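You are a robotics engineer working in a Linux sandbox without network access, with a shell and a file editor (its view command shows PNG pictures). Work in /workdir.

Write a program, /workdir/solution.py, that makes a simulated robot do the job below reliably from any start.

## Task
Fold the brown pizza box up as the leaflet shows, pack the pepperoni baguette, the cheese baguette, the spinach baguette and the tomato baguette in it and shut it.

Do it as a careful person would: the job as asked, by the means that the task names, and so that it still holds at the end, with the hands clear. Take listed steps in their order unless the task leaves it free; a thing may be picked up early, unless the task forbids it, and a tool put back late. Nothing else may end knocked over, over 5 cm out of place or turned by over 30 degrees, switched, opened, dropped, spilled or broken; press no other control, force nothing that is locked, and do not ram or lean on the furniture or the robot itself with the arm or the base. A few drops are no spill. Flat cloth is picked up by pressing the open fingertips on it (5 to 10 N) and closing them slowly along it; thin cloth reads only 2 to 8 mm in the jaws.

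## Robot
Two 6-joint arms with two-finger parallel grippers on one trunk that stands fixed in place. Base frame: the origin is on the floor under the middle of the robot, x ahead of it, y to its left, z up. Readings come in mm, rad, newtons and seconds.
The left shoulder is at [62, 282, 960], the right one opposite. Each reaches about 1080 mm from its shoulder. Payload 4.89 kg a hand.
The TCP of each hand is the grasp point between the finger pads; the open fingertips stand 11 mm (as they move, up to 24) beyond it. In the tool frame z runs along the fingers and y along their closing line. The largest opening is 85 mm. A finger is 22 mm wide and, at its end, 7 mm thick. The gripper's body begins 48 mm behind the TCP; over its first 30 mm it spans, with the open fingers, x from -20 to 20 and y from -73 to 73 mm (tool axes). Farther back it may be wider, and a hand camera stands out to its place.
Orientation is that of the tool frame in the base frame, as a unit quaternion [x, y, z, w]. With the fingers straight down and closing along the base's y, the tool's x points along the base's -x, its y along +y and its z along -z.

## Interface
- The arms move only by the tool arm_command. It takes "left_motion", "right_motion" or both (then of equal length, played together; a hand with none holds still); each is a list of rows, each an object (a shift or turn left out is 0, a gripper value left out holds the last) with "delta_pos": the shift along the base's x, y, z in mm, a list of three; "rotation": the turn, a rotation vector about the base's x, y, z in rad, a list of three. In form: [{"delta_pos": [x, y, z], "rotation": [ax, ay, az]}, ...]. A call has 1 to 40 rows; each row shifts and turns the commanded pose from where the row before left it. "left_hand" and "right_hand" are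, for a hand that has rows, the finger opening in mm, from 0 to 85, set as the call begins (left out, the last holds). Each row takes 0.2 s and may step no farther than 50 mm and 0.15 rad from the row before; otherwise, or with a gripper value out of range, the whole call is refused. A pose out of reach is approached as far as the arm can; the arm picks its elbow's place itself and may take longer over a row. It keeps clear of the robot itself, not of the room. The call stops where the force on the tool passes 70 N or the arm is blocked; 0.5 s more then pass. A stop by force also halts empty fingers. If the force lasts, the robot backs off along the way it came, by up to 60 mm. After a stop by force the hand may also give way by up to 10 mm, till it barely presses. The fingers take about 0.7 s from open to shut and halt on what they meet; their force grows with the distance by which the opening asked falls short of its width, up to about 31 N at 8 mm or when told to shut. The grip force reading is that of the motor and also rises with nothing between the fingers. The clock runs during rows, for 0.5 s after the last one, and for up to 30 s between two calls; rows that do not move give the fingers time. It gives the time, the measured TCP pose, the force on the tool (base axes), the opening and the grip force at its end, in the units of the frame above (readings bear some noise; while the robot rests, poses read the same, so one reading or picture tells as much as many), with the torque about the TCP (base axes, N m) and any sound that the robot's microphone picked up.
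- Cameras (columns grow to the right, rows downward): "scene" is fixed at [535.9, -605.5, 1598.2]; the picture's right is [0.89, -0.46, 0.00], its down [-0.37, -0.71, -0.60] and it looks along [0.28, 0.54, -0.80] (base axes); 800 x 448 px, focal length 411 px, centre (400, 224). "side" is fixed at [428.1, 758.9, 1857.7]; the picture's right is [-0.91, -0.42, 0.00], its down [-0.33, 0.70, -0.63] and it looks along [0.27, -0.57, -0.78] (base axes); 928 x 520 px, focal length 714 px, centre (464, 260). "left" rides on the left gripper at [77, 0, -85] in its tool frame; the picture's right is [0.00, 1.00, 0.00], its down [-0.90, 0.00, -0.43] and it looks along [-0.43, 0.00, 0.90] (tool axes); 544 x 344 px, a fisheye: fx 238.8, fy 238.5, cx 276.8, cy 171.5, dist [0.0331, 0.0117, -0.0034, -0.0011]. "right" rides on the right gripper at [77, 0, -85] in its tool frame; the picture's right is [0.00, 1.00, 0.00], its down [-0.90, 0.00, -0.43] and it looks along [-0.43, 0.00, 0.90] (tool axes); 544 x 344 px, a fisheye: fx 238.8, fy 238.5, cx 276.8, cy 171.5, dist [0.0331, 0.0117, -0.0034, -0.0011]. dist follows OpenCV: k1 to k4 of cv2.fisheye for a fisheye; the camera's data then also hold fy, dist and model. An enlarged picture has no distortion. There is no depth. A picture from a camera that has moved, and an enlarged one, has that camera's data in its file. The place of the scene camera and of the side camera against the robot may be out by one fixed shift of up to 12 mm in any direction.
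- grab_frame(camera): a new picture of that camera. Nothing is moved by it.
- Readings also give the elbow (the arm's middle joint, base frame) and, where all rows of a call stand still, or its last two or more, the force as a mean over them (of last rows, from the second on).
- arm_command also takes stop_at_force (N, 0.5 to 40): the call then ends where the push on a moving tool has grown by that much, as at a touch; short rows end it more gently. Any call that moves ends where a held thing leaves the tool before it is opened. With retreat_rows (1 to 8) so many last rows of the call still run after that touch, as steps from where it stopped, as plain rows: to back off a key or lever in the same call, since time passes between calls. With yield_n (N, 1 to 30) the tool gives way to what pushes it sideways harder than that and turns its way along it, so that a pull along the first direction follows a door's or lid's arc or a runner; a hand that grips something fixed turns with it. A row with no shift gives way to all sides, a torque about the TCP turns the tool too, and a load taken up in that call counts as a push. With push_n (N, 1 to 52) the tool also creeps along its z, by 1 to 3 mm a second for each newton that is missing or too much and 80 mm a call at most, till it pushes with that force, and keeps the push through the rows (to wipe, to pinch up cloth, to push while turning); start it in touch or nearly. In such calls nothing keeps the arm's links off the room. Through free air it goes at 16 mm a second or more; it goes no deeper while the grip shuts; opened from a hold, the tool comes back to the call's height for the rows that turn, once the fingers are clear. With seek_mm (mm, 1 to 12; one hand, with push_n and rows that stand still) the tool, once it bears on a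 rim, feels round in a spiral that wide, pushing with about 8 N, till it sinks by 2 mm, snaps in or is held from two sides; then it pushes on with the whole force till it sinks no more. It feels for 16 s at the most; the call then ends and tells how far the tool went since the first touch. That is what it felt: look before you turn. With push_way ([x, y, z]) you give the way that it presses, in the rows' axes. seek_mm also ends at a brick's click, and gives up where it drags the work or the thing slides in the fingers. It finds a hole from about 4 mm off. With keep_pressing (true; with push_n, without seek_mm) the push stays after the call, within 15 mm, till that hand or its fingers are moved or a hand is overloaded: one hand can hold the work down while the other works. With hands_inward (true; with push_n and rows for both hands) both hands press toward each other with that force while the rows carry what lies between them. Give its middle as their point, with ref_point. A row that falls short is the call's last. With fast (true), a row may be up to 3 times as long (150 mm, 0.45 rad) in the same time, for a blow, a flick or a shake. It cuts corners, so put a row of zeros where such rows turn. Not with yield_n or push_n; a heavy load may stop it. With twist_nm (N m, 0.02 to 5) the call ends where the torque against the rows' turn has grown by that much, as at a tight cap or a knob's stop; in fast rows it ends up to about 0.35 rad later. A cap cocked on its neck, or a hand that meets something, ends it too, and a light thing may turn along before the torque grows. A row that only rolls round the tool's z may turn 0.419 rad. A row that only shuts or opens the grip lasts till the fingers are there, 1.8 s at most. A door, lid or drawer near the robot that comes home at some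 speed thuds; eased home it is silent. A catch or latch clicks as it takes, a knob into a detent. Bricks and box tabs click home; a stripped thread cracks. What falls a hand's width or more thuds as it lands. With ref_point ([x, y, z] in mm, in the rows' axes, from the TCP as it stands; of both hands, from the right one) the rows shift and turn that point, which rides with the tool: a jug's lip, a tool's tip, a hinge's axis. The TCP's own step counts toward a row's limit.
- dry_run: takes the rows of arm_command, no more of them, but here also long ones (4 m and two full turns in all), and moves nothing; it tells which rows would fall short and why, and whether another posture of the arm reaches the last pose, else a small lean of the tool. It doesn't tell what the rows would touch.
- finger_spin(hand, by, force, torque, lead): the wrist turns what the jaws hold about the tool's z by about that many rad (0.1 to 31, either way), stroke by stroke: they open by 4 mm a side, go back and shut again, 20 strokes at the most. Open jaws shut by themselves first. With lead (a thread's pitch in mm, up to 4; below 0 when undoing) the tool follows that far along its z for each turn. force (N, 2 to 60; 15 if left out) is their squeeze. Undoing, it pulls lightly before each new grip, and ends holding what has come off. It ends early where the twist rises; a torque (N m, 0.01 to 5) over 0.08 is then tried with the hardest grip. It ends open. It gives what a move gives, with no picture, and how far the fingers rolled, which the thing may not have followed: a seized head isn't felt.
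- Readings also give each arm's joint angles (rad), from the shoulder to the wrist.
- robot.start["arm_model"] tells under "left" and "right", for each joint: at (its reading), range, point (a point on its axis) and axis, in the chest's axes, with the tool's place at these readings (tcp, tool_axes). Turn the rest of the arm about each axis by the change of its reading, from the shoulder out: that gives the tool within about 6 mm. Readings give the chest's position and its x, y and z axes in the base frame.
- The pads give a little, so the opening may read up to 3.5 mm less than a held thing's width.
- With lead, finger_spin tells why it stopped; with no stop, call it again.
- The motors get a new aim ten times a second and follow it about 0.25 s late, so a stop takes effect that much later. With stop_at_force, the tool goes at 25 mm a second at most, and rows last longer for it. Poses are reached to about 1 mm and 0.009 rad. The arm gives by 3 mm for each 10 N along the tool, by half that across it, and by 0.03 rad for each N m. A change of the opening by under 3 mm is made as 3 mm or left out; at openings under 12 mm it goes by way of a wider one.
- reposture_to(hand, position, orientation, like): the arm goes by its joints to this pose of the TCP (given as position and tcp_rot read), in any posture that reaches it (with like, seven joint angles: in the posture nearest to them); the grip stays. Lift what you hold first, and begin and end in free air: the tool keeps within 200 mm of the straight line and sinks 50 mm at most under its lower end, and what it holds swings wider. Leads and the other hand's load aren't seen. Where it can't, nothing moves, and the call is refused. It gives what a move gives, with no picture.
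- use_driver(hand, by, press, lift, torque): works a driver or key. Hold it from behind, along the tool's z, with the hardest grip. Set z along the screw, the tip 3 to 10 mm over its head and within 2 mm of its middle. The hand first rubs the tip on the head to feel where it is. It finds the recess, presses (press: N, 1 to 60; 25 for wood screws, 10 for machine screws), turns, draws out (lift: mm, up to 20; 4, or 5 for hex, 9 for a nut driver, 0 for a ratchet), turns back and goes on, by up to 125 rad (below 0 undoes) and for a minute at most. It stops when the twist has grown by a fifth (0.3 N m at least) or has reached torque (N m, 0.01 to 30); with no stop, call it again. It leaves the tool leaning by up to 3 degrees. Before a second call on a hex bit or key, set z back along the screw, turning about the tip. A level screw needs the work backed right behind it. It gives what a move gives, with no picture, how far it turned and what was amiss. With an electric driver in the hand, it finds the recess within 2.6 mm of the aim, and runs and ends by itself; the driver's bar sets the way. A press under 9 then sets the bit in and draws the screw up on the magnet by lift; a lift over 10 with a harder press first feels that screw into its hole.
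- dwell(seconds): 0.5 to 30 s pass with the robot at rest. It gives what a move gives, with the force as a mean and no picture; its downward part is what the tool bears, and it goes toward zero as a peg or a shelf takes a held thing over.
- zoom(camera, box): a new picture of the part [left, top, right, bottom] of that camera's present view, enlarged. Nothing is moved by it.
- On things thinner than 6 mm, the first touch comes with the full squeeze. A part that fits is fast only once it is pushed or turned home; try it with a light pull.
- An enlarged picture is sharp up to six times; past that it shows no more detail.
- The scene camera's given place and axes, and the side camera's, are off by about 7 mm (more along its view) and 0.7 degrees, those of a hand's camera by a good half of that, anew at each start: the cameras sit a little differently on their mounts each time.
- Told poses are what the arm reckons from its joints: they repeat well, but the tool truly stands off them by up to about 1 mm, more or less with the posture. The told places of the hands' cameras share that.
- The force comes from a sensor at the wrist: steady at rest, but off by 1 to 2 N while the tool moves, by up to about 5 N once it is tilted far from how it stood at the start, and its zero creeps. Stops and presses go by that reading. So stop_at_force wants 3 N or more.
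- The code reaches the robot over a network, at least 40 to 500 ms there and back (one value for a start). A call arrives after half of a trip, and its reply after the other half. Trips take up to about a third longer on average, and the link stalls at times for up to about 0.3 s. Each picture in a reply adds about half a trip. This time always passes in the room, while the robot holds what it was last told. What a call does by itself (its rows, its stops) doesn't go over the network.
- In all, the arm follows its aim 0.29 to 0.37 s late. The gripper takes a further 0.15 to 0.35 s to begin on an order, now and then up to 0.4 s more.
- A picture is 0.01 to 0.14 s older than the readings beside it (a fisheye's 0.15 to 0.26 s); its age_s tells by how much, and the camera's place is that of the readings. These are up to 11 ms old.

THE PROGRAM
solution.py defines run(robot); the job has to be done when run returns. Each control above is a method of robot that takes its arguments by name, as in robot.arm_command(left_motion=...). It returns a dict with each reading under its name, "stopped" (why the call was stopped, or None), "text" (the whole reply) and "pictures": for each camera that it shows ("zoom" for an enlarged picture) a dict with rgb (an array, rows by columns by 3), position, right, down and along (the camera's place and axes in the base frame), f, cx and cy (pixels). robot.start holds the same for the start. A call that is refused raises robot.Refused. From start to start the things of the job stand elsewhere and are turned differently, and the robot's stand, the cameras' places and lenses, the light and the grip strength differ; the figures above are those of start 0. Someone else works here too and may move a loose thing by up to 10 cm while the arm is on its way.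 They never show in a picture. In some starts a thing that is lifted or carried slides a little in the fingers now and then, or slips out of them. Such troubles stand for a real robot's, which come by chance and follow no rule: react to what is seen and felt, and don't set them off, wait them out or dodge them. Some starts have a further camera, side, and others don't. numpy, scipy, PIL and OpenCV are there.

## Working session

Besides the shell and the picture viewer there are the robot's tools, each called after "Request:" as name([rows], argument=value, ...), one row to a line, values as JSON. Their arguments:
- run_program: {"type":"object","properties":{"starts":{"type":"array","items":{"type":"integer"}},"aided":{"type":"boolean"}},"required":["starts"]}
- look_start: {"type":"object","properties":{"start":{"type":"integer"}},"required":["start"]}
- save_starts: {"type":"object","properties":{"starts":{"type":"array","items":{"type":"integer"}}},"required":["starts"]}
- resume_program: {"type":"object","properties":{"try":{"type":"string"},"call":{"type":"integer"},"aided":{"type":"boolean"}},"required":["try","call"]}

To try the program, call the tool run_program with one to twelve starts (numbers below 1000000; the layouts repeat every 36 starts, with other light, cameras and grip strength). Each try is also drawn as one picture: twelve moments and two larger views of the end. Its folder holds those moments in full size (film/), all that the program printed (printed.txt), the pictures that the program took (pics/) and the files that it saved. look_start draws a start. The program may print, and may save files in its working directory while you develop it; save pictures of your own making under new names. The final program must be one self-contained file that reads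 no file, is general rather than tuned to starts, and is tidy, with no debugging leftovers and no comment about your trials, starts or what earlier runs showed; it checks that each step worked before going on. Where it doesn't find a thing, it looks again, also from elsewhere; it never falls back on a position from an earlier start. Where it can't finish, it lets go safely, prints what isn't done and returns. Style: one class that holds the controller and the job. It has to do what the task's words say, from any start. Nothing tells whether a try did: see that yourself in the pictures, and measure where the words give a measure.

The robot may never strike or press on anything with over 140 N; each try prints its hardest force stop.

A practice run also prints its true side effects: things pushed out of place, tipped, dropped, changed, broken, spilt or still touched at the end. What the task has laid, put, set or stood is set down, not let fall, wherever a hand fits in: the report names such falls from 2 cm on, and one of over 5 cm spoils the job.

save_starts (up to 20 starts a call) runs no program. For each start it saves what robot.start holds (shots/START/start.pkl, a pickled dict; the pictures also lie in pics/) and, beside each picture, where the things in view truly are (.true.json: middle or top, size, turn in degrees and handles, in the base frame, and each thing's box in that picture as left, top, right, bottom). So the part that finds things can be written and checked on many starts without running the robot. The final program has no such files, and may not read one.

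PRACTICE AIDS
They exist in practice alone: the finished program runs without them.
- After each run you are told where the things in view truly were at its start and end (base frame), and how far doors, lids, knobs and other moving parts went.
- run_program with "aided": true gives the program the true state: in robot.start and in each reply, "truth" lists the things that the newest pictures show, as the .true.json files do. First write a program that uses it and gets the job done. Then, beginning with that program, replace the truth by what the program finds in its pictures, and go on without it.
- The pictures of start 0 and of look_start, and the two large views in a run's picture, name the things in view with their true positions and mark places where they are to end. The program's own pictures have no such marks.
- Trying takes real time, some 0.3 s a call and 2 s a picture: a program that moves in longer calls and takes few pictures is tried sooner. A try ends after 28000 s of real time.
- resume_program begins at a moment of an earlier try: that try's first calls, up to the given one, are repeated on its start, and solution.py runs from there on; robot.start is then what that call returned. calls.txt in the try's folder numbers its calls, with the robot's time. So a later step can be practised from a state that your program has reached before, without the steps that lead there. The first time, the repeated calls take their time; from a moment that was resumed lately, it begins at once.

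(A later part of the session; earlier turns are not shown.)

```bash
cd /workdir && cat src/e_plan.py src/f_paths.py
```

```text
    # ------------------------------------------------------------------ finding room to work

    def map_room(self):
        """Tabulate the distance to the board and to the tall things, whose lower parts are carried on to the table."""
        low = self.obstacles[self.obstacles[:, 2] < TABLE + 130]
        feet = low - (low[:, 2:] - TABLE) * (UP + 0.4 * self.edge[0])
        a, b, _, d = self.board
        board = [a + (b - a) * u + (d - a) * v for u in np.linspace(0, 1, 30) for v in np.linspace(0, 1, 30)]
        self.room = []
        for points in (np.vstack([self.obstacles, feet, (low + feet) / 2]), np.array(board)):
            free = np.ones(ROOM_CELLS, bool)
            free[self.cells(points)] = False
            self.room.append(distance_transform_edt(free) * ROOM_CELL)
        self.room = np.minimum(self.room[0] - 20, self.room[1])

    @staticmethod
    def cells(points):
        index = np.clip(np.rint((points - ROOM_CORNER) / ROOM_CELL).astype(int), 0, np.array(ROOM_CELLS) - 1)
        return index[..., 0], index[..., 1], index[..., 2]

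    def balls(self, hand, position, rot):
        """For poses in the base frame: the middles of the balls that cover the hand, its wrist and its arm."""
        centre, zero, across = self.wrist(hand, position, rot[..., 2])
        knuckle, aside = centre + 100 * zero, SIDE[hand] * 134 * across
        out = knuckle + aside - self.base[hand]
        span = np.linalg.norm(out, axis=-1, keepdims=True)
        along = (425 ** 2 - 392 ** 2 + span ** 2) / (2 * span)
        upper = (along * out + np.sqrt(np.maximum(425 ** 2 - along ** 2, 0)) * np.cross(out, across)) / span
        arm = [out + share * (upper - out) for share in (0, 0.25, 0.5, 0.75, 1)] + [upper - aside, 0.7 * upper - aside]
        return np.stack([position + rot @ spot for spot in HAND_BALLS] + [centre, knuckle] + [self.base[hand] + spot for spot in arm], -2)

    def margin(self, hand, position, rot, others=None):
        """How far poses stay from the ends of the arm's reach, from the things around and from the other arm's balls."""
        balls, count = self.balls(hand, position, rot), len(HAND_BALLS)
        stretch = np.linalg.norm(balls[:, count + 2] - self.base[hand], axis=1)
        limits = [817 - stretch, stretch - 180, np.linalg.norm((balls[:, count] - self.base[hand])[:, :2], axis=1) - 295,
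                  3 * (172 - np.abs(self.roll(hand, position, rot))), (self.room[self.cells(balls)] - RADII).min(1)]
        if others is not None:
            squares = (balls ** 2).sum(2)[:, :, None] + (others ** 2).sum(2)[:, None] - 2 * balls @ others.transpose(0, 2, 1)
            gaps = np.sqrt(np.abs(squares)) - RADII - RADII[:, None]
            gaps[:, count:, count:] -= 34
            gaps[:, :count, :count] = AMPLE
            limits.append(gaps.min((1, 2)))
        return np.min(limits, axis=0)

    @staticmethod
    def placed(pose, places):
        """A pose in the box frame as poses in the base frame, for several places of the box."""
        axes = Rotation.from_euler('z', places[:, 2:], degrees=True).as_matrix()
        return np.column_stack([places[:, :2], np.full(len(places), TABLE)]) + axes @ pose[0], axes @ pose[1]

    def ease(self, hand, ways, places, beside=None, ample=AMPLE, cost=0.5):
        """The least margin for each way (a list of poses) and place of the box, with the other hand in the pose beside."""
        others = beside and self.balls(OTHER[hand], *self.placed(beside, places))
        margins = [np.min([self.margin(hand, *self.placed(pose, places), others) for pose in way], axis=0) for way in ways]
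        return np.minimum(margins, ample) - cost * np.arange(len(ways))[:, None]

    def easiest(self, hand, ways):
        """The way to take: the first that leaves ample margin, else the one that leaves most."""
        return ways[self.ease(hand, ways, self.place[None], self.local(self.aim[OTHER[hand]])).argmax()]

    def comfort(self, stint, places):
        """The least margin for each way of holding the box and each place, while the other hand does its tasks."""
        holder, holds, tasks = stint
        return np.array([np.min([own] + [self.ease(OTHER[holder], ways, places, hold[-1]).max(0) for ways in tasks], axis=0)
                         for hold, own in zip(holds, self.ease(holder, holds, places))])

    def choose_place(self, stint, carrier, chores=()):
        """The place near the present one that best suits a stint, and chores that one hand does alone."""
        ticks = np.arange(-275, 276, 25.0)
        places = self.place + np.array(list(itertools.product(ticks, ticks, np.arange(-112, 113, 7.0))))
        places = places[(places[:, 2] > -95) & (places[:, 2] < 60) | (places == self.place).all(1)]

        def spread(points, where):
            origins, axes = self.placed((np.zeros(3), np.eye(3)), where)
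            return origins[:, None] + points @ axes.transpose(0, 2, 1)

        def journey():
            return [self.place + share * (places - self.place) for share in np.linspace(0, 1, 6)]

        inward, offset = self.edge
        borne = [(x, y, 0) for x in (-119, 119) for y in (-86, 86)] + ([] if 'back' in self.folds else [(40, -220, 0)])
        places = places[(spread(np.array(borne, float), places) @ inward).min(1) > offset - (10 if self.fixed else 45)]
        rim = self.rim(self.folds, 40)[0]
        gaps = [self.room[self.cells(spread(rim, where))].min(1) for where in journey()]
        keep = np.min(gaps, axis=0) >= np.minimum(gaps[0], 15)
        places, score = places[keep], np.minimum(gaps[-1][keep], AMPLE)
        if not len(places):
            raise Unfinished('there is no room to work on the box')
        change = places - self.place
        effort = 0.03 * np.linalg.norm(change[:, :2], axis=1) + 0.08 * np.abs(change[:, 2]) + 8 * change.any(1)
        for hand, ways in [stint[:2], *((OTHER[stint[0]], ways) for ways in stint[2]), *chores]:
            score = np.minimum(score, self.ease(hand, ways, places).max(0))
            places, score, effort = (values[score > score.max() - 45] for values in (places, score, effort))
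        carrying = np.min([self.ease(carrier, self.carry_ways(carrier), where) for where in journey()], axis=0).max(0)
        score = np.minimum(score, np.where(effort > 0, 4 * carrying + 20, AMPLE))
        return places[(np.minimum(score, self.comfort(stint, places).max(0)) - effort).argmax()]

    # ------------------------------------------------------------------ the hands' paths, in the box frame

    @staticmethod
    def hold_ways(hand, y, turns=(0, 22, 44)):
        """Both fingertips on the base, the hand leaning away from the other one."""
        aways = [(angle, turn(UP, SIDE[hand] * angle) @ EY * SIDE[hand]) for angle in turns]
        return [[tool_pose((0.8 * angle, y, height), leaning(away, 35, -away), fingertip(50)) for height in (110, 20, -3)]
                for angle, away in aways]

    @staticmethod
    def carry_ways(hand):
        """The right hand's fingers astride the near side, or the left hand's astride the front wall."""
        x, y, along = (0, 83, -EX) if hand == 'left' else (-120, -10, -EY)
        return [[tool_pose((x, y, height), leaning(along, lean, along)) for height in (130, 22 + lean / 5)] for lean in (0, 12, 24)]

    @staticmethod
    def lifter(out, camera_side, opening):
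        """Axes and working pad of an open hand that takes a flat panel by the edge that faces out."""
        axes = leaning(out, np.degrees(5 / opening), camera_side)
        return axes, pad_toward(out, axes, opening)

    def side_pose(self, x, angle, short=0, lap=0):
        """The pad at the edge of a side that stands at this angle, so far short of it and so far down its face."""
        reach = (53 - short, max(53 - 0.3 * short - lap / max(sin(angle), 1e-3), 0)) if angle <= 90 else (53 - lap, 53 - lap)
        return tool_pose((x * (119 + reach[0] * cos(angle)), -20, reach[1] * sin(angle)), *self.lifter(x * EX, -EY, 85))

    @staticmethod
    def ear_ways(x, y):
        """The shut fingers sweep low round an ear's crease.  They never lean toward it: pushed at its top, it jams."""
        ways, back = [], 3 - 3 * x
        for along in (8, 16, 24, 30):
            axes = tool_axes(vec(sin(back), -y * sin(along), -cos(back) * cos(along)), y * EY)
            ways.append([tool_pose((x * (119.8 - 46 * sin(a) + 14 * cos(a)), y * (83.2 + 46 * cos(a) + 14 * sin(a)), 16), axes)
                         for a in np.arange(-35, 136, 8.5)])
        return ways

    def front_pose(self, angle, radius):
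        """The pad at the far edge of the front wall's three panels, seen from their crease."""
        return tool_pose((0, 86.5 + radius * cos(angle), radius * sin(angle)), *self.lifter(EY, -EX, 50))

    @staticmethod
    def roll_in_pose(y, z, lean, opening):
        """The open hand that rolls the inner wall over with the pad that is farther in."""
        axes = leaning(EY, lean, -EX)
        return tool_pose((0, y, z), axes, pad_toward(-EY, axes, opening))

    @staticmethod
    def lid_frame(back, lid):
        """The middle of the lid's crease, the way along the lid from it, and the normal of the lid's inner face."""
        along = [vec(0, -cos(angle), sin(angle)) for angle in (back, back + lid, back + lid + 90)]
        return vec(0, -86.5, 1.5) + 53.2 * along[0], along[1], along[2]

    def flap_pose(self, back, lid, flap=0, depth=26):
        """The fingers on both faces of the lid's flap, so deep over its edge."""
        crease, along, _ = self.lid_frame(back, lid)
        out = self.lid_frame(back, lid + flap)[1]
        return tool_pose(crease + 163.3 * along + (42.6 - depth) * out, tool_axes(-out, -EX))

    def fork_pose(self, x, back, lid, wing, height=120):
        """The fingers, coming down along the lid, on both faces of a wing."""
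        crease, along, normal = self.lid_frame(back, lid)
        out = x * EX * cos(wing) + normal * sin(wing)
        return tool_pose(crease + x * 114.6 * EX + height * along + 33 * out, tool_axes(-along, -x * out))

    def squeeze_pose(self, x, back, lid, inset, height, opening, swing, away=0):
        """One pad behind the lid and the other swung round to press a wing onto the lid's inner face."""
        crease, along, normal = self.lid_frame(back, lid)
        fingers, across = -(along * cos(35) + x * EX * sin(35)), x * EX * cos(35) - along * sin(35)
        span, sideways = across * cos(swing) + normal * sin(swing), normal * cos(swing) - across * sin(swing)
        point = crease + x * EX * (114.6 - inset) + height * along - 1.5 * normal - 10 * sideways + opening / 2 * span - away * fingers
        return tool_pose(point, tool_axes(fingers, x * sideways), fingertip(opening))

    @staticmethod
    def nudge_pose(y, z, lean):
        """The corner of the shut fingertips at a point before the box, the hand leaning away from it."""
        return tool_pose((0, y, z), leaning(EY, lean, EY), vec(-9, 0, 23.5))

    def lid_push_pose(self, back, lid, height, lean=55, away=2):
        """The open hand's leading pad on the lid's outer face."""
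        crease, along, normal = self.lid_frame(back, lid)
        axes = leaning(-EY, lean, -EX)
        return tool_pose(crease + height * along - away * normal, axes, pad_toward(EY, axes, 76))

    def straddle_pose(self, rise):
        """One pad keeps the back wall upright while the other holds the lid down at this angle over the box."""
        along, normal = vec(cos(rise), sin(rise)), vec(-sin(rise), cos(rise))
        gap = vec(1.7, 9.7) + 0.5 * normal
        height = np.sqrt((gap @ along) ** 2 - gap @ gap + 76 ** 2) - gap @ along
        lean = np.degrees(np.arctan2(*(gap + height * along)[::-1]))
        return self.lid_push_pose(90, 90 - rise, height, min(lean, 55), 0.5)

    @staticmethod
    def grip_pose(middle, way, grip, side, camera):
        """The fingers round a baguette whose underside has this middle, leaning to one end and to one side."""
        offset, along, across, skew = grip
        lengthwise = turn(UP, side * skew) @ way
        back = unit(UP + np.tan(np.radians(along)) * lengthwise + side * np.tan(np.radians(across)) * np.cross(UP, lengthwise))
        point = middle + offset * way + (5 + 8 * sin(along) + 24 * sin(across)) * UP
        return tool_pose(point, tool_axes(-back, camera * lengthwise), fingertip(46))

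    # A stint: the hand that holds the box down, its ways to do so, and for each task of the other hand the possible ways.

    def ear_tasks(self, y):
        return [[[shifted(pose, lift * UP) for pose in way[::10] for lift in (0, 95)] for way in self.ear_ways(x, y)] for x in (1, -1)]

    def side_stint(self, x):
        side = [shifted(self.side_pose(x, 0), 110 * UP), self.side_pose(x, 0), self.side_pose(x, 150)]
        return 'left', self.hold_ways('left', 50), [[side]] + (self.ear_tasks(-1) if x > 0 else [])

    def front_stint(self):
        wall = [self.front_pose(0, 116), self.front_pose(115, 76), self.roll_in_pose(178, 62, 20, 58), self.roll_in_pose(76, 11, 0, 12)]
        return 'right', self.hold_ways('right', -55, (0, 20, -20)), [[wall]] + self.ear_tasks(1)

    def back_stint(self):
        path = [tool_pose((0, -352, 100), *self.lifter(-EY, -EX, 85))] + [self.flap_pose(back, 22) for back in (13, 50, 91)]
        return 'left', self.hold_ways('left', 10), [[path + [self.flap_pose(55, 12, 0, -30)]]]

    def wing_stint(self, x):
        path = [self.fork_pose(x, 50, 12, wing) for wing in np.linspace(0, 115, 9)] + [self.fork_pose(x, 40, 11, 0, 230)]
        path += [self.squeeze_pose(x, 58, 11, swing / 2, 135, 44, swing) for swing in np.linspace(30, 90, 5)]
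        path += [self.squeeze_pose(x, *pose) for pose in ((26, 11, 15, 140, 64, 30, 100), (26, 11, 15, 140, 64, 30), (38, 11, 30, 128, 64, 90, 110))]
        return 'left', self.hold_ways('left', -5), [[path]]

    def flap_stint(self):
        path = [self.flap_pose(40, 11, *pose) for pose in ((0, -40), (0, 26), (32, 26), (64, 26), (96, 26), (55, -40))]
        return 'left', self.hold_ways('left', -5), [[path]]

    def packing_ways(self):
        return [[self.grip_pose(vec(x, -5, z), EY, GRIPS[0], 1, camera) for x in (-55, 55) for z in (3, 100)] for camera in (1, -1)]

    def shut_stint(self):
        path = [self.lid_push_pose(39, 15, 240, 55, 50), self.lid_push_pose(39, 15, 150, 55, 30), self.straddle_pose(50), self.straddle_pose(1)]
        return 'left', [[self.nudge_pose(*pose) for pose in ((135, 135, 35), (90, 42, 45), (55, 120, 10), (72, 66, 28))]], [[path]]
```

```bash
cd /workdir && cat src/g_fold.py
```

```text
    # ------------------------------------------------------------------ keeping track of the box

    def survey(self):
        """Find the blank, the table's edge, the board and what stands behind them."""
        def views_from(x, y, z, lean):
            goals = {hand: (vec(x, SIDE[hand] * y, z), leaning(-EX, lean, -EX)) for hand in HANDS}
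            self.drive({hand: self.glide(hand, self.aim[hand], goals[hand]) for hand in HANDS}, dict.fromkeys(HANDS, 85), rest=3)
            return [self.look(hand) for hand in HANDS]

        views = views_from(520, 280, 1120, 10)
        for x, y, z, lean in ((600, 200, 1100, 10), (640, 380, 1150, 15), (480, 180, 1180, 15)):
            views += views_from(x, y, z, lean)
            guesses = self.search_box(views[-2:], vec(x + 160, -100, 0), {}, 340, range(-72, 73, 6))
            self.place, _, share = max((self.fit_box(views, guess, {}, (16, 10, 6)) for guess in guesses), key=lambda fit: fit[2])
            self.board = self.find_board(views)
            if share > 0.25 and self.board is not None:
                break
        else:
            raise Unfinished('the blank and the board were not both found')
        self.edge = self.find_table_edge(views)
        pairs = zip(views_from(630, 200, 1110, 40), views_from(630, 255, 1110, 40))
        self.obstacles = np.vstack([self.find_obstacles(*pair) for pair in pairs])
        self.map_room()

    def locate(self, hand, guesses=({},), earlier=(), load=()):
        """Bring the box's place and folds up to date, trying each guess at new folds; tell how far it had moved."""
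        for _ in range(3):
            views = [self.look(hand, load), *earlier]
            starts = [(self.place, guess) for guess in guesses]
            for search in (False, True):
                if search:
                    starts += [(place, guess) for guess in guesses
                               for place in self.search_box(views[:1], self.place, {**self.folds, **guess}, 130, range(-30, 31, 6))]
                fits = [self.fit_box(views, place, {**self.folds, **guess}, doubtful=guess) for place, guess in starts]
                if max(fit[2] for fit in fits) > 0.65:
                    break
            fits = [fit for fit in fits if fit[2] > 0.4]
            if fits:
                before = self.place
                self.place, self.folds, _ = min(fits, key=lambda fit: sum(self.mismatch(view, *fit[:2]) for view in views))
                return np.linalg.norm((self.place - before) * (1, 1, 3))
            position, rot = self.aim[hand]
            self.drive({hand: [(position + 30 * unit(self.base[hand] - position) + 45 * UP, rot)]}, rest=3)
        raise Unfinished('the box was lost from sight')

    def hover(self, hand, pose, opening=None, load=()):
        """Bring the hand to a pose over the box, and keep to that pose if the box proves to lie elsewhere."""
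        for _ in range(4):
            self.fly(hand, pose, opening, rest=3)
            if self.locate(hand, load=load) < 12:
                return

    def overlook(self, hand, point, camera_side=-EX, opening=None):
        """Hold the hand over a point, leaning toward its shoulder as far as its reach asks."""
        foot = vec(point[0], point[1], 0)
        home = (self.local((self.base[hand], np.eye(3)))[0] - foot) * (1, 1, 0)
        ways = [[tool_pose(foot - point[2] * axes[:, 2] / cos(lean), axes)]
                for lean in (0, 7, 14, 21, 28, 35) for axes in [leaning(home, lean, camera_side)]]
        self.fly(hand, self.easiest(hand, ways)[0], opening, rest=3)

    def calibrate_hands(self):
        """Let each hand view the flat blank with its camera turned three ways."""
        views = []
        for hand, y in (('right', -130), ('left', 20)):
            self.park(OTHER[hand])
            for angle, height in ((-80, 220), (0, 150), (80, 220)):
                self.overlook(hand, (-20, y + 0.9 * angle, height), turn(UP, angle) @ -EX, 85)
                views.append(self.look(hand))
                if self.fit_box(views[-1:], self.place, {}, (16, 10, 6))[2] < 0.25:
                    self.locate(hand)
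                    views = views[-1:]
        self.calibrate(views)

    # ------------------------------------------------------------------ holding and shifting the box

    def make_room(self, stint, chores=()):
        """If need be, carry the box by a wall to where the arms can best do a stint and some chores."""
        hand = 'left' if self.fixed else 'right'
        ways = self.carry_ways(hand)
        for _ in range(3):
            goal = self.choose_place(stint, hand, chores)
            if (goal == self.place).all():
                return
            self.park(OTHER[hand])
            self.rise(hand, 150)
            above, astride = ways[self.ease(hand, ways, np.linspace(self.place, goal, 6)).min(1).argmax()]
            self.hover(hand, above, 40)
            self.follow(hand, [astride], rest=0)
            if self.grip(hand, 0) < 14:
                places = np.linspace(self.place, goal, int(np.linalg.norm((goal - self.place) * (1, 1, 3)) / 12) + 2)
                self.drive({hand: zip(*self.placed(shifted(astride, UP / 2), places))})
                self.place = goal
            self.grip(hand, 40)
            self.follow(hand, [above], rest=0)
            self.overlook(hand, (-30, 0, 190))
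            self.locate(hand)

    def set_up(self, stint):
        """Bring the box within reach, and press its base onto the table until that hand is next moved."""
        hand, ways, _ = stint
        self.stint = None
        self.rise(hand, 130)
        self.park(OTHER[hand])
        if self.folds.get(('side', -1), 0) > 70:
            self.make_room(stint)
            self.park(OTHER[hand])
        above, near, through = ways[self.comfort(stint, self.place[None]).argmax()]
        self.hover(hand, above, 50)
        self.follow(hand, [near], rest=0)
        self.follow(hand, [through], step=5, rest=0, stop_at_force=4)
        self.follow(hand, [], rest=5, push_n=40, push_way=[0, 0, -1], keep_pressing=True)
        if self.force(hand)[2] < 20 or abs(self.spot(hand, fingertip(50))[2] - 3) > 12:
            raise Blocked('the box could not be held down')
        self.stint = stint

    def persist(self, stint, what, step, *args):
        """Do a step, which tells whether it worked, up to three times, with the box held down if there is a stint."""
        for _ in range(3):
            try:
                if stint is not None and stint is not self.stint:
                    self.set_up(stint)
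                if step(*args):
                    return
            except Blocked:
                self.let_go()
        raise Unfinished(what)

    def let_go(self):
        """Ease the fingers off whatever they hold, and lift both hands clear."""
        self.stint = None
        for hand in sorted(HANDS, key=lambda hand: self.reply[hand + '_force'][2]):
            self.aim[hand] = self.pose(hand)
            with contextlib.suppress(Blocked):
                self.grip(hand, min(self.opening(hand) + 20, 85))
                self.rise(hand, 130)

    # ------------------------------------------------------------------ folding

    def feel_edge(self, hand, pose, out, tip, push):
        """Set the pad down beside a flat edge and press on that; tell how far off the edge is, and the pad's preload."""
        self.follow(hand, [shifted(pose, 6 * out + 7.5 * UP)], rest=3)
        idle = self.force(hand) @ out
        self.follow(hand, [shifted(pose, 6 * out - 3.5 * UP)], step=2, rest=0, stop_at_force=3)
        edge = pose[0] + pose[1] @ tip
        shift = -3 * out + UP * max(self.spot(hand, tip)[2] - edge[2], -2)
        for _ in range(5):
            self.follow(hand, [shifted(pose, shift)], step=3)
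            missing = push - (self.force(hand) @ out - idle)
            if missing < 0.15 * push:
                preload = (self.spot(hand, tip) - edge - shift) @ out
                return shift + preload * out, preload
            shift -= out * min(3, missing / 2.2)
        raise Blocked('the edge of the card was not felt')

    def fold_side(self, x):
        """Ease a side's edge up with a pad's friction, then push it well over so that it stays upright."""
        name, shift, preload = ('side', x), np.zeros(3), 4
        self.hover('right', shifted(self.side_pose(x, 0, -6), 110 * UP), 85)

        def stroke(poses, rest=2):
            self.follow('right', [shifted(self.side_pose(x, *pose), shift) for pose in poses], rest=rest)

        if self.folds.get(name, 0) < 10:
            shift, preload = self.feel_edge('right', self.side_pose(x, 0), x * EX, self.lifter(x * EX, -EY, 85)[1], 14)
            stroke([(angle, preload) for angle in np.linspace(3, 30, 9)])
            stroke([(30, -3), (0, -4)], 0)
        else:
            stroke([(0, -6)], 0)
        stroke([(a, np.interp(a, (10, 20, 50), (0, preload, 1)), min(12, 0.69 * a)) for a in np.linspace(10, 90, 17)])
        stroke([(angle, 0, 12) for angle in np.linspace(95, 152, 10)])
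        self.wait(8)
        stroke([(angle, 0, 12) for angle in (152, 137, 122, 106, 91, 70)] + [(60, -8, 12)], 0)
        self.rise('right', 130)
        self.overlook('right', (x * 60, -20, 130), -EY)
        self.locate('right', [{name: angle, ('ear', x, 1): -angle / 7, ('ear', x, -1): -angle / 7} for angle in (0, 45, 86)])
        return self.folds[name] > 70

    def fold_ear(self, hand, x, y):
        """Push an ear round with the shut fingers, well past square."""
        name, path = ('ear', x, y), self.easiest(hand, self.ear_ways(x, y))
        self.hover(hand, shifted(path[0], 95 * UP), 0)
        self.follow(hand, path[:1])
        if self.follow(hand, path, stop_at_force=10):
            self.wait(6)
            self.follow(hand, path[:9:-2], rest=0)
        self.rise(hand, 115)
        self.overlook(hand, (x * 40, y * 70, 120), y * EY)
        self.locate(hand, [{name: angle} for angle in (-10, 20, 80)])
        return self.folds[name] > 55

    def raise_front(self):
        """Ease the front wall's far edge up with a pad's friction, then curl the wall over the ears."""
        self.hover('left', shifted(self.front_pose(0, 116), 110 * UP), 50)
        shift, preload = np.zeros(3), 4

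        def stroke(poses, rest=2):
            self.follow('left', [shifted(self.front_pose(*pose), shift) for pose in poses], rest=rest)

        def curl(angles):
            return [(a, np.interp(a, (0, 22, 45, 70, 90, 110, 122), (110 - preload, 108 - preload, 97, 89, 83, 78, 74))) for a in angles]

        if self.folds.get('front', 0) < 10:
            shift, preload = self.feel_edge('left', self.front_pose(0, 110), EY, self.lifter(EY, -EX, 50)[1], 14)
            stroke(curl(np.linspace(3, 30, 11)), 8)
            stroke([(27, 108), (15, 113)], 0)
        stroke([(0, 115)])
        stroke(curl(np.linspace(0, 105, 28)), 0)
        with contextlib.suppress(Blocked):
            stroke(curl(np.linspace(109, 122, 4)))
        self.wait(5)
        stroke([(110, 82), (95, 90), (80, 110), (64, 145)], 0)
        self.overlook('left', (0, 110, 140))
        self.locate('left', [{'front': angle, 'top': angle} for angle in (0, 15, 42)])
        return self.folds['front'] + self.folds['top'] > 50

    def lock_front(self):
        """Roll the inner wall down over the ears, then pinch and rock the double wall until its tabs click home."""
        self.clicks = 0
        self.fly('left', self.roll_in_pose(178, 125, 20, 58), 58)
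        self.follow('left', [self.roll_in_pose(178, 62, 20, 58)])
        self.follow('left', [self.roll_in_pose(*pose, 58) for pose in
                             ((158, 70, 25), (140, 80, 30), (118, 87, 30), (95, 90, 30), (68, 86, 30))], step=8, rest=0)
        for pose in ((56, 74, 27, 50), (62, 62, 22, 36), (67, 52, 15, 24), (68, 42, 10, 21),
                     (64, 30, 6, 27), (58, 17, 3, 34), (68, 13, 0, 23), (76, 11, 0, 12)):
            self.follow('left', [self.roll_in_pose(*pose)], pose[3], step=6)
        self.grip('left', 0)
        locked = False
        for _ in range(8):
            for lean in (6, 12, 5, 0):
                self.follow('left', [tool_pose((0, 80, 25), leaning(EY, lean, -EX), vec(0, 0, 14))])
            locked = self.clicks > 0 and self.opening('left') < 10.5
            if locked:
                break
        self.grip('left', 30)
        self.rise('left', 150)
        if locked:
            self.folds.update(LOCKED)
            self.fixed = set(self.folds)
        return locked

    def check_lid(self, guesses=({},)):
        """Look at the raised lid from above its face and from above its edge; tell the angles of back wall and lid."""
        self.rise('right', 300)
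        self.overlook('right', (0, -130, 290), -EX, 85)
        first = self.look('right')
        self.overlook('right', (0, -270, 300))
        self.locate('right', [{'back': self.folds.get('back', 0), 'lid': self.folds.get('lid', 0), **guess} for guess in guesses], [first])
        return self.folds['back'], self.folds['lid']

    def raise_lid(self):
        """Ease the lid's far end up, pinch it and pull it over so that the back wall is creased."""
        axes, tip = self.lifter(-EY, -EX, 85)

        def end(lid, short=0):
            crease, along, _ = self.lid_frame(0.55 * lid, lid)
            return crease + (205.9 - short) * along

        self.hover('right', tool_pose((0, -352, 130), axes, tip), 85)
        if self.folds.get('back', 0) + self.folds.get('lid', 0) < 3:
            shift, preload = self.feel_edge('right', tool_pose(end(0) - 1.5 * UP, axes, tip), -EY, tip, 9)
            self.follow('right', [tool_pose(end(lid, preload) - 1.5 * UP + shift, axes, tip) for lid in np.linspace(0, 21, 14)], rest=6)
            self.follow('right', [tool_pose((0, -365, 120), axes, tip)])
        tip = pad_toward(-EY, axes, 60)
        self.follow('right', [tool_pose((0, y, z), leaning(-EY, 35, -EX), tip) for y, z in ((-352, 60), (-352, 6))], 60)
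        self.follow('right', [tool_pose((0, -333, 6), leaning(-EY, 35, -EX), tip)])
        self.follow('right', [tool_pose(end(lid) + 24 * axes[:, 2], axes, tip)
                              for lid in np.linspace(6, 18, 6) for axes in [leaning(-EY, 35 + 0.8 * lid, -EX)]])
        self.follow('right', [self.flap_pose(13, 22, 3)], 0, rest=6)
        self.follow('right', [self.flap_pose(back, 22) for back in np.linspace(16, 91, 19)])
        self.wait(6)
        self.follow('right', [self.flap_pose(*angles) for angles in np.linspace((88, 22), (55, 12), 7)])
        self.grip('right', 70)
        self.follow('right', [self.flap_pose(55, 12, 0, -30)], rest=0)
        self.check_lid([{'back': back, 'lid': lid} for back, lid in ((0, 0), (2, 8), (20, 10), (40, 10))])
        return self.folds['back'] > 28

    def fold_wing(self, x):
        """Roll a wing in between the fingers, then squeeze it onto the lid so that it stays square."""
        name, (back, lid) = ('wing', x), self.check_lid()
        start, ahead = min(self.folds.get(name, 0), 64), max(58, back + lid - 5)

        def fork(poses, opening=None, rest=2):
            self.follow('right', [self.fork_pose(x, pose[0], lid, *pose[1:]) for pose in poses], opening, rest=rest)

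        def squeeze(poses, rest=2):
            self.follow('right', [self.squeeze_pose(x, *pose) for pose in poses], poses[-1][4], rest=rest)

        if start < 40:
            self.fly('right', self.fork_pose(x, back, lid, start, 250), 76, rest=0)
            fork([(back, start)], rest=0)
            fork([(back + 4, start), (back + 8, start)], 0, 5)
            fork([(back + 8, wing) for wing in np.linspace(start + 8, 115, 16)])
            self.wait(3)
            fork([(back + 8, wing) for wing in np.linspace(108, 64, 6)] + [(back + 2, 64)], rest=0)
            self.grip('right', 36)
            fork([(back + 2, 64, 230)], rest=0)
        self.fly('right', self.squeeze_pose(x, back - 12, lid, 15, 140, 64, 30, 100), 64, rest=0)
        squeeze([(back - 12, lid, 15, 140, 64, 30)])
        squeeze([(*angles, 15, 140, 64, 30) for angles in np.linspace((back - 2, lid), (ahead, 11), 3)])
        squeeze([(ahead, 11, 13, 138, 54, 35), (ahead, 11, 12, 136, 44, 40)])
        squeeze([(ahead, 11, inset, 135, 44, swing) for inset, swing in np.linspace((15, 43), (30, 52), 4)])
        squeeze([(ahead, 11, inset, height, 33, swing) for inset, height, swing in np.linspace((30, 134, 58), (50, 128, 90), 7)])
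        squeeze([(ahead, 11, 50, 128, 23, 90)], 4)
        self.wait(7)
        squeeze([(ahead, 11, 50, 128, 76, 90)], 4)
        squeeze([(back, lid, 30, 128, 76, 90), (back, lid, 30, 128, 76, 90, 110)], 0)
        self.check_lid([{name: angle} for angle in (0, 55, 90)])
        return self.folds[name] > 75

    def fold_flap(self):
        """Pinch the flap and roll it in."""
        (back, lid), start = self.check_lid(), self.folds.get('flap', 0)
        self.fly('right', self.flap_pose(back, lid, start, -50), 76, rest=0)
        self.follow('right', [self.flap_pose(back, lid, start)])
        if self.grip('right', 0) > 1.5:
            self.follow('right', [self.flap_pose(back, lid, flap) for flap in np.linspace(start + 8, 96, 13)])
            self.wait(5)
            self.follow('right', [self.flap_pose(back, lid, flap) for flap in np.linspace(90, 55, 6)])
            start = 55
        self.grip('right', 45)
        self.follow('right', [self.flap_pose(back, lid, start, -40)], rest=0)
        self.check_lid([{'flap': angle} for angle in (0, 25, 55)])
        return self.folds['flap'] > 38

    def fold_sides(self):
        """Step 2 of the leaflet.  The first side gives a grip by which to bring the rest within reach."""
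        for x in (-1, 1):
            self.persist(self.side_stint(x), 'a side is not folded up', self.fold_side, x)

    def fold_ears(self):
        """Step 3 of the leaflet."""
        for y, hand, stint in ((-1, 'right', self.stint or self.side_stint(1)), (1, 'left', self.front_stint())):
            for x in (-y, y):
                self.persist(stint, 'an ear is not folded in', self.fold_ear, hand, x, y)

    def fold_front(self):
        """Steps 4 and 5 of the leaflet."""
        stint = self.stint or self.front_stint()
        self.persist(stint, 'the front wall is not folded up', self.raise_front)
        self.persist(stint, 'the inner wall is not locked', self.lock_front)

    def fold_back(self):
        """Step 6 of the leaflet."""
        self.persist(self.back_stint(), 'the back wall is not folded up', self.raise_lid)

    def fold_lid(self):
        """Step 7 of the leaflet."""
        for x in (-1, 1):
            self.persist(self.wing_stint(x), 'a wing of the lid is not folded in', self.fold_wing, x)
        self.persist(self.flap_stint(), 'the flap of the lid is not folded in', self.fold_flap)
```

```bash
cd /workdir && cat src/h_pack.py src/y_job.py src/z_run.py; cat build.py dev.py lg.sh
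```

```text
    # ------------------------------------------------------------------ packing

    def seek(self, kind):
        """Find the baguette with this topping among those that are still to be packed."""
        board, best = self.local((self.board.mean(0), np.eye(3)))[0], []
        for spot, height in ((board, 200), (board, 300), (board / 2, 300), (0 * board, 200)):
            self.overlook('left', (*spot[:2], height), -EX, 85)
            view = self.look('left')
            found = self.find_baguettes(view, self.world((vec(*spot[:2], BOARD_TOP + 12), np.eye(3)))[0], 330)
            found = [one for one in found if not self.is_packed(one[0])]
            best = max(best, found, key=len)
            if len(best) >= len(PACKING) - len(self.packed):
                break
        if not best:
            raise Unfinished(f'the {kind} baguette was not found')
        return max(best, key=lambda one: one[2][kind])[:2]

    def is_packed(self, middle):
        x, y, _ = self.local((middle, np.eye(3)))[0]
        return abs(y) < 40 and any(abs(x - place) < 25 for place in self.packed)

    def choose_grip(self, middle, way, slot):
        """The easiest grip on a baguette (base frame): the poses for taking it and for setting it down, and the opening."""
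        on_board = cv2.pointPolygonTest(self.board[:, :2].astype(np.float32), tuple(middle[:2]), True) > -10
        middle, axes = self.local((vec(*middle[:2], TABLE + BOARD_TOP * on_board), np.eye(3)))
        ways = []
        for grip, end, side, camera in itertools.product(GRIPS, (1, -1), (1, -1), (-1, 1)):
            take = self.grip_pose(middle, end * axes @ way, grip, side, camera)
            put = self.grip_pose(vec(slot, -5, CARD + 1), EY, (*grip[:3], 0), side, camera)
            if side == 1 or grip[2]:
                ways.append([take, put, shifted(take, 75 * UP), shifted(put, 75 * UP)])
        take, put, *_ = ways[self.ease('left', ways, self.place[None], ample=12, cost=0.2).argmax()]
        return take, put, min(62 + 50 * abs(take[1][:, 1] @ axes @ way), 85)

    def take(self, kind, slot):
        """Grip a baguette and lift it; tell the pose for setting it down and its corners in the tool frame, or None."""
        middle, way = self.seek(kind)
        for _ in range(4):
            take, put, opening = self.choose_grip(middle, way, slot)
            self.fly('left', shifted(take, 75 * UP), 85, rest=3)
            found = [one for one in self.find_baguettes(self.look('left'), middle, 190) if not self.is_packed(one[0])]
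            if not found:
                return None
            seen, (middle, way, _) = middle, max(found, key=lambda one: one[2][kind] + 2 * (np.linalg.norm(one[0] - middle) < 25))
            if np.linalg.norm(middle - seen) < 12:
                break
        again = self.choose_grip(middle, way, slot)
        if np.abs(again[0][1] - take[1]).max() > 0.15:
            self.fly('left', shifted(again[0], 75 * UP))
        take, put, opening = again
        self.follow('left', [shifted(take, 26 * UP)], opening, rest=0)
        if not self.follow('left', [take], stop_at_force=6) or not 36 < self.grip('left', 0) < 54:
            self.grip('left', opening)
            self.follow('left', [shifted(take, 75 * UP)])
            return None
        self.follow('left', [shifted(take, 68 * UP)], step=20, rest=3)
        return put if self.opening('left') > 36 else None

    def pack_one(self, kind, slot, place):
        """Set a baguette down in the box, and push it aside to leave room for the fingers that bring the next."""
        put = self.take(kind, slot)
        if put is None:
            return False
        middle = (vec(slot, -5, CARD + 1) - put[0]) @ put[1]
        self.hover('left', shifted(put, 72 * UP), load=[middle + corner @ put[1] for corner in
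                                                        map(np.array, itertools.product((-27, 27), (-72, 72), (0, 24)))])
        if self.opening('left') < 36:
            return False
        self.follow('left', [put], stop_at_force=8)
        height = self.local(self.pose('left'))[0][2] - put[0][2]
        if height > 12:
            raise Blocked(f'the {kind} baguette does not go down into the box')
        self.grip('left', self.opening('left') + 7)
        self.follow('left', [shifted(put, 75 * UP)], step=20, rest=0)
        if place != slot:
            out, axes = np.sign(place - slot), self.easiest('left', self.packing_ways())[0][1]
            start, end = slot - 41 * out, place - 34.5 * out
            self.fly('left', tool_pose((start, -5, 75), axes), 0)
            if self.follow('left', [tool_pose((start, -5, 7), axes)], stop_at_force=6):
                self.follow('left', [tool_pose((end, -5, 7), axes)], step=5)
            self.follow('left', [tool_pose((end - 6 * out, -5, z), axes) for z in (9, 90)], rest=0)
        self.overlook('left', (0, -25, 130), EY, 85)
        self.locate('left')
        view = self.look('left')
        grid = vec(place, -5, 21) + np.arange(-50, 51, 2.0)[:, None, None] * EY + np.arange(-14, 15, 2.0)[:, None] * EX
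        origin, axes = box_frame(self.place)
        self.seen = np.nanmean(sample(self.food(view), self.camera(view), origin + grid @ axes.T))
        if self.seen > 0.3:
            self.packed.append(place)
        return place in self.packed

    def pack(self):
        self.stint = None
        self.rise('left', 130)
        self.park('right')
        self.make_room(self.shut_stint(), [('left', self.packing_ways())])
        for kind, slot, place in PACKING:
            self.persist(None, f'the {kind} baguette is not in the box', self.pack_one, kind, slot, place)

    # ------------------------------------------------------------------ shutting

    def tuck_pose(self, rise, flap, away=1.7):
        """The shut fingertips on the flap's outer face, with the lid at this angle over the box."""
        crease, along, _ = self.lid_frame(90, 90 - rise)
        _, out, normal = self.lid_frame(90, 90 - rise + flap)
        _, y, z = crease + 163.3 * along + 32 * out - away * normal
        return self.nudge_pose(y + 2, z, 28)

    def lower_lid(self):
        """The right hand brings the lid down, with the left one first as a stop and then tucking the flap in."""
            self.drive({'left': map(self.world, left), 'right': map(self.world, right)})

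        self.fly('left', self.nudge_pose(135, 135, 35), 0)
        back, lid = self.check_lid()
        self.follow('left', [self.nudge_pose(*pose) for pose in ((130, 120, 45), (100, 42, 45), (90, 42, 45))])
        self.fly('right', self.lid_push_pose(back, lid, 240, 55, 50), 76, rest=0)
        self.follow('right', [self.lid_push_pose(back, lid, 150, 55, 30)], rest=0)
        self.follow('right', [self.lid_push_pose(*angles, 150) for angles in np.linspace((back, lid), (72, max(lid, 18)), 9)])
        self.follow('right', [self.lid_push_pose(angle, max(lid, 20), height) for angle, height in ((78, 110), (84, 80), (90, 70))], step=15)
        self.follow('right', [self.straddle_pose(rise) for rise in np.linspace(min(65, 85 - lid), 21, 18)])
        self.follow('left', [self.nudge_pose(135, 60, 45), self.nudge_pose(135, 135, 35), self.tuck_pose(22, 54, 14)])
        self.follow('left', [self.tuck_pose(22, flap) for flap in np.linspace(54, 112, 9)])
        together([self.nudge_pose(72, z, 28) for z in np.linspace(82, 66, 7)], [self.straddle_pose(rise) for rise in np.linspace(18, 8, 7)])
        self.follow('left', [self.nudge_pose(*pose) for pose in ((100, 80, 28), (100, 120, 20), (55, 120, 10))])
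        together([self.nudge_pose(55, z, 10) for z in np.linspace(85, 58, 7)], [self.straddle_pose(rise) for rise in np.linspace(8, 1, 7)])
        self.wait(6)
        pressed = self.force('left')[2]
        self.follow('right', [self.lid_push_pose(90, 90, 55, 10, 30), self.lid_push_pose(90, 90, -60, 20, 200)], rest=0)
        self.follow('left', [self.nudge_pose(55, 170, 10)], rest=0)
        self.park('right')
        self.overlook('left', (0, -20, 200), EY, 85)
        self.locate('left', [SHUT, {'back': 88, 'lid': 85, 'flap': 25}, {'back': 80, 'lid': 70, 'flap': 60}, {'back': 55, 'lid': 55, 'flap': 60}])
        return pressed < 12 and self.folds['back'] + self.folds['lid'] > 174 and self.folds['flap'] > 60

    def shut(self):
        """Step 8 of the leaflet."""
        self.persist(None, 'the lid is not shut', self.lower_lid)
        self.park('left')

    # ------------------------------------------------------------------ the job

    def stages(self):
        return [(self.survey, 'finding the blank'), (self.calibrate_hands, 'measuring the blank'),
                (self.fold_sides, 'the sides'), (self.fold_ears, 'the ears'), (self.fold_front, 'the front wall'),
                (self.fold_back, 'the back wall'), (self.fold_lid, "the lid's wings and flap"),
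                (self.pack, 'packing the baguettes'), (self.shut, 'shutting the box')]

    def run(self):
        stages = self.stages()
        while stages:
            try:
                stages[0][0]()
            except (Unfinished, self.robot.Refused) as trouble:
                print(f'Stopped: {trouble}. Not done: ' + ', '.join(name for _, name in stages) + '.')
                self.let_go()
                return
            stages.pop(0)
        print('The box is folded, packed and shut.')


def run(robot):
    PizzaBoxJob(robot).run()
"""build.py [final] | [last=stage] [first=stage] [from=RUN:state] [v=tag,tag] [vh=left] [va=front,top] [custom=file]"""
import sys,glob,pickle,base64
a=dict(x.split('=',1) if '=' in x else (x,1) for x in sys.argv[1:])
src=''.join(open(f).read() for f in sorted(glob.glob('src/[a-y]_*.py')))
if 'final' in a: src+=open('src/z_run.py').read()
else:
    st='';c0=0
    if 'from' in a:
        r,n=a['from'].split(':'); d=glob.glob(f'runs/{r}*')[0]; c0,s=pickle.load(open(d+'/states.pkl','rb'))[n]; st=base64.b64encode(pickle.dumps(s)).decode(); print('resume',d,c0)
        a.setdefault('first',n)
    src+=f"FIRST={a.get('first')!r}; LAST={a.get('last')!r}; STATE={st!r}; CALL0={c0}; VERBOSE={a['v'].split(',') if 'v' in a else None!r}; VH={a.get('vh','left,right').split(',')!r}; VA={a.get('va','').split(',')!r}; EXTRA=('baguettes','packed'); CUSTOM={open(a['custom']).read() if 'custom' in a else ''!r}\n"+open('dev.py').read()
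compile(src,'s','exec'); open('solution.py','w').write(src); print(len(src.split('\n')),'lines')
import pickle, time, traceback, base64
np.set_printoptions(precision=1,suppress=True,linewidth=250)
LOG=open('log.txt','w')
def log(*a): print(*a,file=LOG,flush=True)
NAMES={'right side':('side',-1),'left side':('side',1),'right front ear':('ear',-1,1),'left front ear':('ear',1,1),'right back ear':('ear',-1,-1),'left back ear':('ear',1,-1),
 'front wall':'front','wall top':'top','inner wall':'inner','back wall':'back','lid':'lid','lid flap':'flap','right lid wing':('wing',-1),'left lid wing':('wing',1)}
def short(k): return k if isinstance(k,str) else k[0][0]+''.join('+' if v>0 else '-' for v in k[1:])
def true_place(T):
    L={'right side':(-119,0),'left side':(119,0),'back wall':(0,-86.5),'front wall':(0,86.5)}; P=[(0,0)];Q=[T['brown pizza box']['centre'][:2]]
    for k,v in L.items():
        if k in T: P.append(v); Q.append(T[k]['pivot'][:2])
    if len(P)<3: return np.array([*Q[0],(T['brown pizza box']['yaw'])%360-180])
    P=np.array(P,float);Q=np.array(Q,float); p=P-P.mean(0); q=Q-Q.mean(0)
    a=np.arctan2((p[:,0]*q[:,1]-p[:,1]*q[:,0]).sum(),(p*q).sum()); B=np.array([[np.cos(a),-np.sin(a)],[np.sin(a),np.cos(a)]])
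    return np.array([*(Q.mean(0)-B@P.mean(0)),np.degrees(a)])
class Spy:
    def __init__(s,r): s._r=r; s.n=0
    def __getattr__(s,k):
        v=getattr(s._r,k)
        if k in ('start','Refused'): return v
        def f(**kw): r=v(**kw); s.n+=1; return r
        return f
KEEP=('fixed','cast','mount','place','folds','edge','board','obstacles')
class Dev(PizzaBoxJob):
    def __init__(s,robot):
        super().__init__(Spy(robot)); s.T={}; s.live={}; s.rec=open('rec.pkl','wb'); s.nv=0; s.tp=None; s.tag=''; s.states={}; s.share=0; s.ev=''
    def truth(s,r):
        s.live={t['name'].replace('brown pizza box ',''):t for t in r.get('truth') or [] if isinstance(t,dict)}; s.T.update(s.live)
        if 'brown pizza box' in s.live: s.tp=true_place(s.live)
    def tf(s): return {v:s.T[k]['now'] for k,v in NAMES.items() if k in s.T}
    def ang(s): return ' '.join(f'{short(k)}={v:.0f}' for k,v in s.tf().items() if abs(v)>0.6)
    def note(s,r):
        super().note(r); s.truth(r)
        for l in r['text'].split('\n'):
            if 'heard' in l: log('   ',s.robot.n,l[:50])
            if 'out of reach' in l: log('   ',s.robot.n+CALL0,s.tag,l[:5],l[l.find('(row'):][:110],'m',[int(s.margin(h,s.pose(h)[0][None],s.pose(h)[1][None],s.balls(OTHER[h],*s.pose(OTHER[h]))[None])[0]) for h in HANDS] if s.room is not None else '')
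        if r.get('stopped') and 'held thing' in r['stopped']: s.ev+=' H'
        elif r.get('stopped') and 'change' not in r['stopped']: log('   ',s.robot.n,r['stopped'][:90])
        if VERBOSE and s.place is not None and (VERBOSE is True or s.tag in VERBOSE): log('  .',s.robot.n,*[f"{h[0]} {s.spot(h,fingertip(s.opening(h)))} F{s.force(h)} o{s.opening(h)}" for h in VH],' '.join(f'{short(k)}={v:.0f}' for k,v in s.tf().items() if short(k) in VA),s.edgept())
    def edgept(s):
        if 'inner' not in VA: return ''
        t=s.tf(); al=np.cumsum([t[k] for k in ('front','top','inner')]); L=vec(53,6.7,50.3); return vec(86.5+L@cos(al),1.5+L@sin(al))
    def look(s,h,load=()):
        r=s.robot.grab_frame(camera=h); s.truth(r); p=r['pictures'][h]; s.nv+=1
        pickle.dump(dict(i=s.nv,call=s.robot.n,tag=s.tag,hand=h,pic=dict(p,rgb=cv2.imencode('.png',p['rgb'])[1]),place=s.place,folds=dict(s.folds),mount=dict(s.mount),cast=dict(s.cast),tp=s.tp,tf=s.tf(),T=dict(s.T),pose=s.pose(h),o=s.opening(h),load=load),s.rec); s.rec.flush()
        v=s.develop(h,p); s.hide_hand(v,s.pose(h),s.opening(h),load); return v
    def fit_box(s,*a,**k):
        r=super().fit_box(*a,**k); s.share=max(s.share,r[2]); return r
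    def locate(s,h,*a,**k):
        s.share=0; m=super().locate(h,*a,**k); e=s.place-s.tp if s.tp is not None else 0
        if s.share<0.65 or m>8 or np.abs(e*np.array([1,1,3])).max()>3.5: log(f'   loc v{s.nv} {s.tag} sh={s.share:.2f} mv={m:.0f} err={e}')
        if a and len(a[0][0]): s.ev+=f' v{s.nv}:'+','.join(f"{s.folds.get(k,0):.0f}/{s.tf().get(k,np.nan):.0f}" for k in list(a[0][0])[:3 if s.tag!='fold_side' else 1])
        return m
    def feel_edge(s,*a):
        r=super().feel_edge(*a); s.ev+=f' edge{r[0]} pre={r[1]:.1f}'; return r
    def choose_place(s,st,c,ch=()):
        t=time.time(); g=super().choose_place(st,c,ch); m=s.comfort(st,g[None]).max()
        if (g!=s.place).any() or m<25: log(f'  plan {s.place}->{g} v={g[:2]@s.edge[0][:2]-s.edge[1]:.0f} m={m:.0f}',[int(s.ease(h,w,g[None]).max()) for h,w in ch],f'{time.time()-t:.1f}s')
        return g
    def bag(s):
        o,B=box_frame(s.tp if s.tp is not None else s.place); r=[]
        for k,t in s.T.items():
            if k.endswith('baguette'):
                p=(np.array(t['centre'])-o)@B
                if np.abs(p[:2]).max()<140: r.append(f"{k[:3]}{p.round()} {(t['yaw']-s.place[2])%180-90:.0f}"+(f" tilt{t['tilt']:.0f}" if t.get('tilt',0)>2 else ''))
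        return ' '.join(r)
    def choose_grip(s,m,w,slot):
        r=super().choose_grip(m,w,slot); B={k:t for k,t in s.T.items() if k.endswith('baguette')}
        s.gv=f" lean={np.degrees(np.arccos(-r[0][1][2,2])):.0f} o={r[2]:.0f} m={s.ease('left',[list(r[:2])],s.place[None]).max():.0f}"
        if B:
            k=min(B,key=lambda k:np.linalg.norm(B[k]['centre'][:2]-m[:2])); e=m-B[k]['centre']
            s.gv+=f" {k[:3]} e={e@w:.0f},{e@np.cross(UP,w):.0f},{(np.degrees(np.arctan2(w[1],w[0]))-B[k]['yaw']+90)%180-90:.0f}"
        return r
    def pack_one(s,*a):
        s.seen=-1; s.gv=''
        try: return super().pack_one(*a)
        finally: s.ev+=s.gv+f' seen={s.seen:.2f} '+s.bag()
    def set_up(s,st):
        s.tag='set_up'
        try: super().set_up(st)
        except Blocked as e: log(f' {s.robot.n+CALL0} set_up BLOCKED {e}'[:120]); raise
    def snap(s,name):
        if name in s.states and name!='end': name+="'"
        s.states[name]=(s.robot.n+CALL0,{k:pickle.loads(pickle.dumps(getattr(s,k,None))) for k in KEEP+EXTRA}); pickle.dump(s.states,open('states.pkl','wb'))
    def persist(s,stint,what,step,*args):
        def st(*a):
            s.tag=step.__name__; s.ev=''; nm=s.tag+''.join(str(x)[:2] for x in a[:1 if s.tag=='pack_one' else 3]); s.snap(nm)
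            n0=s.robot.n+CALL0
            try: r=step(*a)
            except Blocked as e: log(f' {nm} BLOCKED {e}'[:150],s.ev); raise
            log(f' {n0} {nm}','ok' if r else 'FAIL',s.ev,'' if r else s.ang()); return r
        return super().persist(stint,what,st,*args)
    def stages(s):
        out=[]
        for f,n in super().stages():
            def g(f=f):
                s.tag=f.__name__; s.snap(f.__name__); n0=s.robot.n+CALL0; f(); s.snap('end')
                log(f"{n0} {f.__name__} done t={s.reply['t']:.0f}",s.place,'err',s.place-s.tp if s.tp is not None else '',s.ang())
            out.append((g,n,f.__name__))
        names=[o[2] for o in out]
        return [o[:2] for o in out[names.index(FIRST) if FIRST else 0:names.index(LAST)+1 if LAST else None]]
def run(robot):
    j=Dev(robot)
    try:
        if STATE:
            for k,v in pickle.loads(base64.b64decode(STATE)).items(): setattr(j,k,v)
            if j.obstacles is not None: j.map_room()
            j.truth(robot.start)
        if CUSTOM: exec(CUSTOM,dict(globals(),j=j,robot=robot))
        else: j.run()
    except Exception: log(traceback.format_exc()[-900:])
    log('end',j.robot.n+CALL0,j.ang())
n=$(ls runs | tail -1 | cut -c1-3); for r in runs/${1:-$n}*; do echo "== $r"; sed 's/  */ /g; s/\[ /[/g; s/\. / /g; s/\.\]/]/g' $r/log.txt | cut -c1-${W:-170}; done
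```

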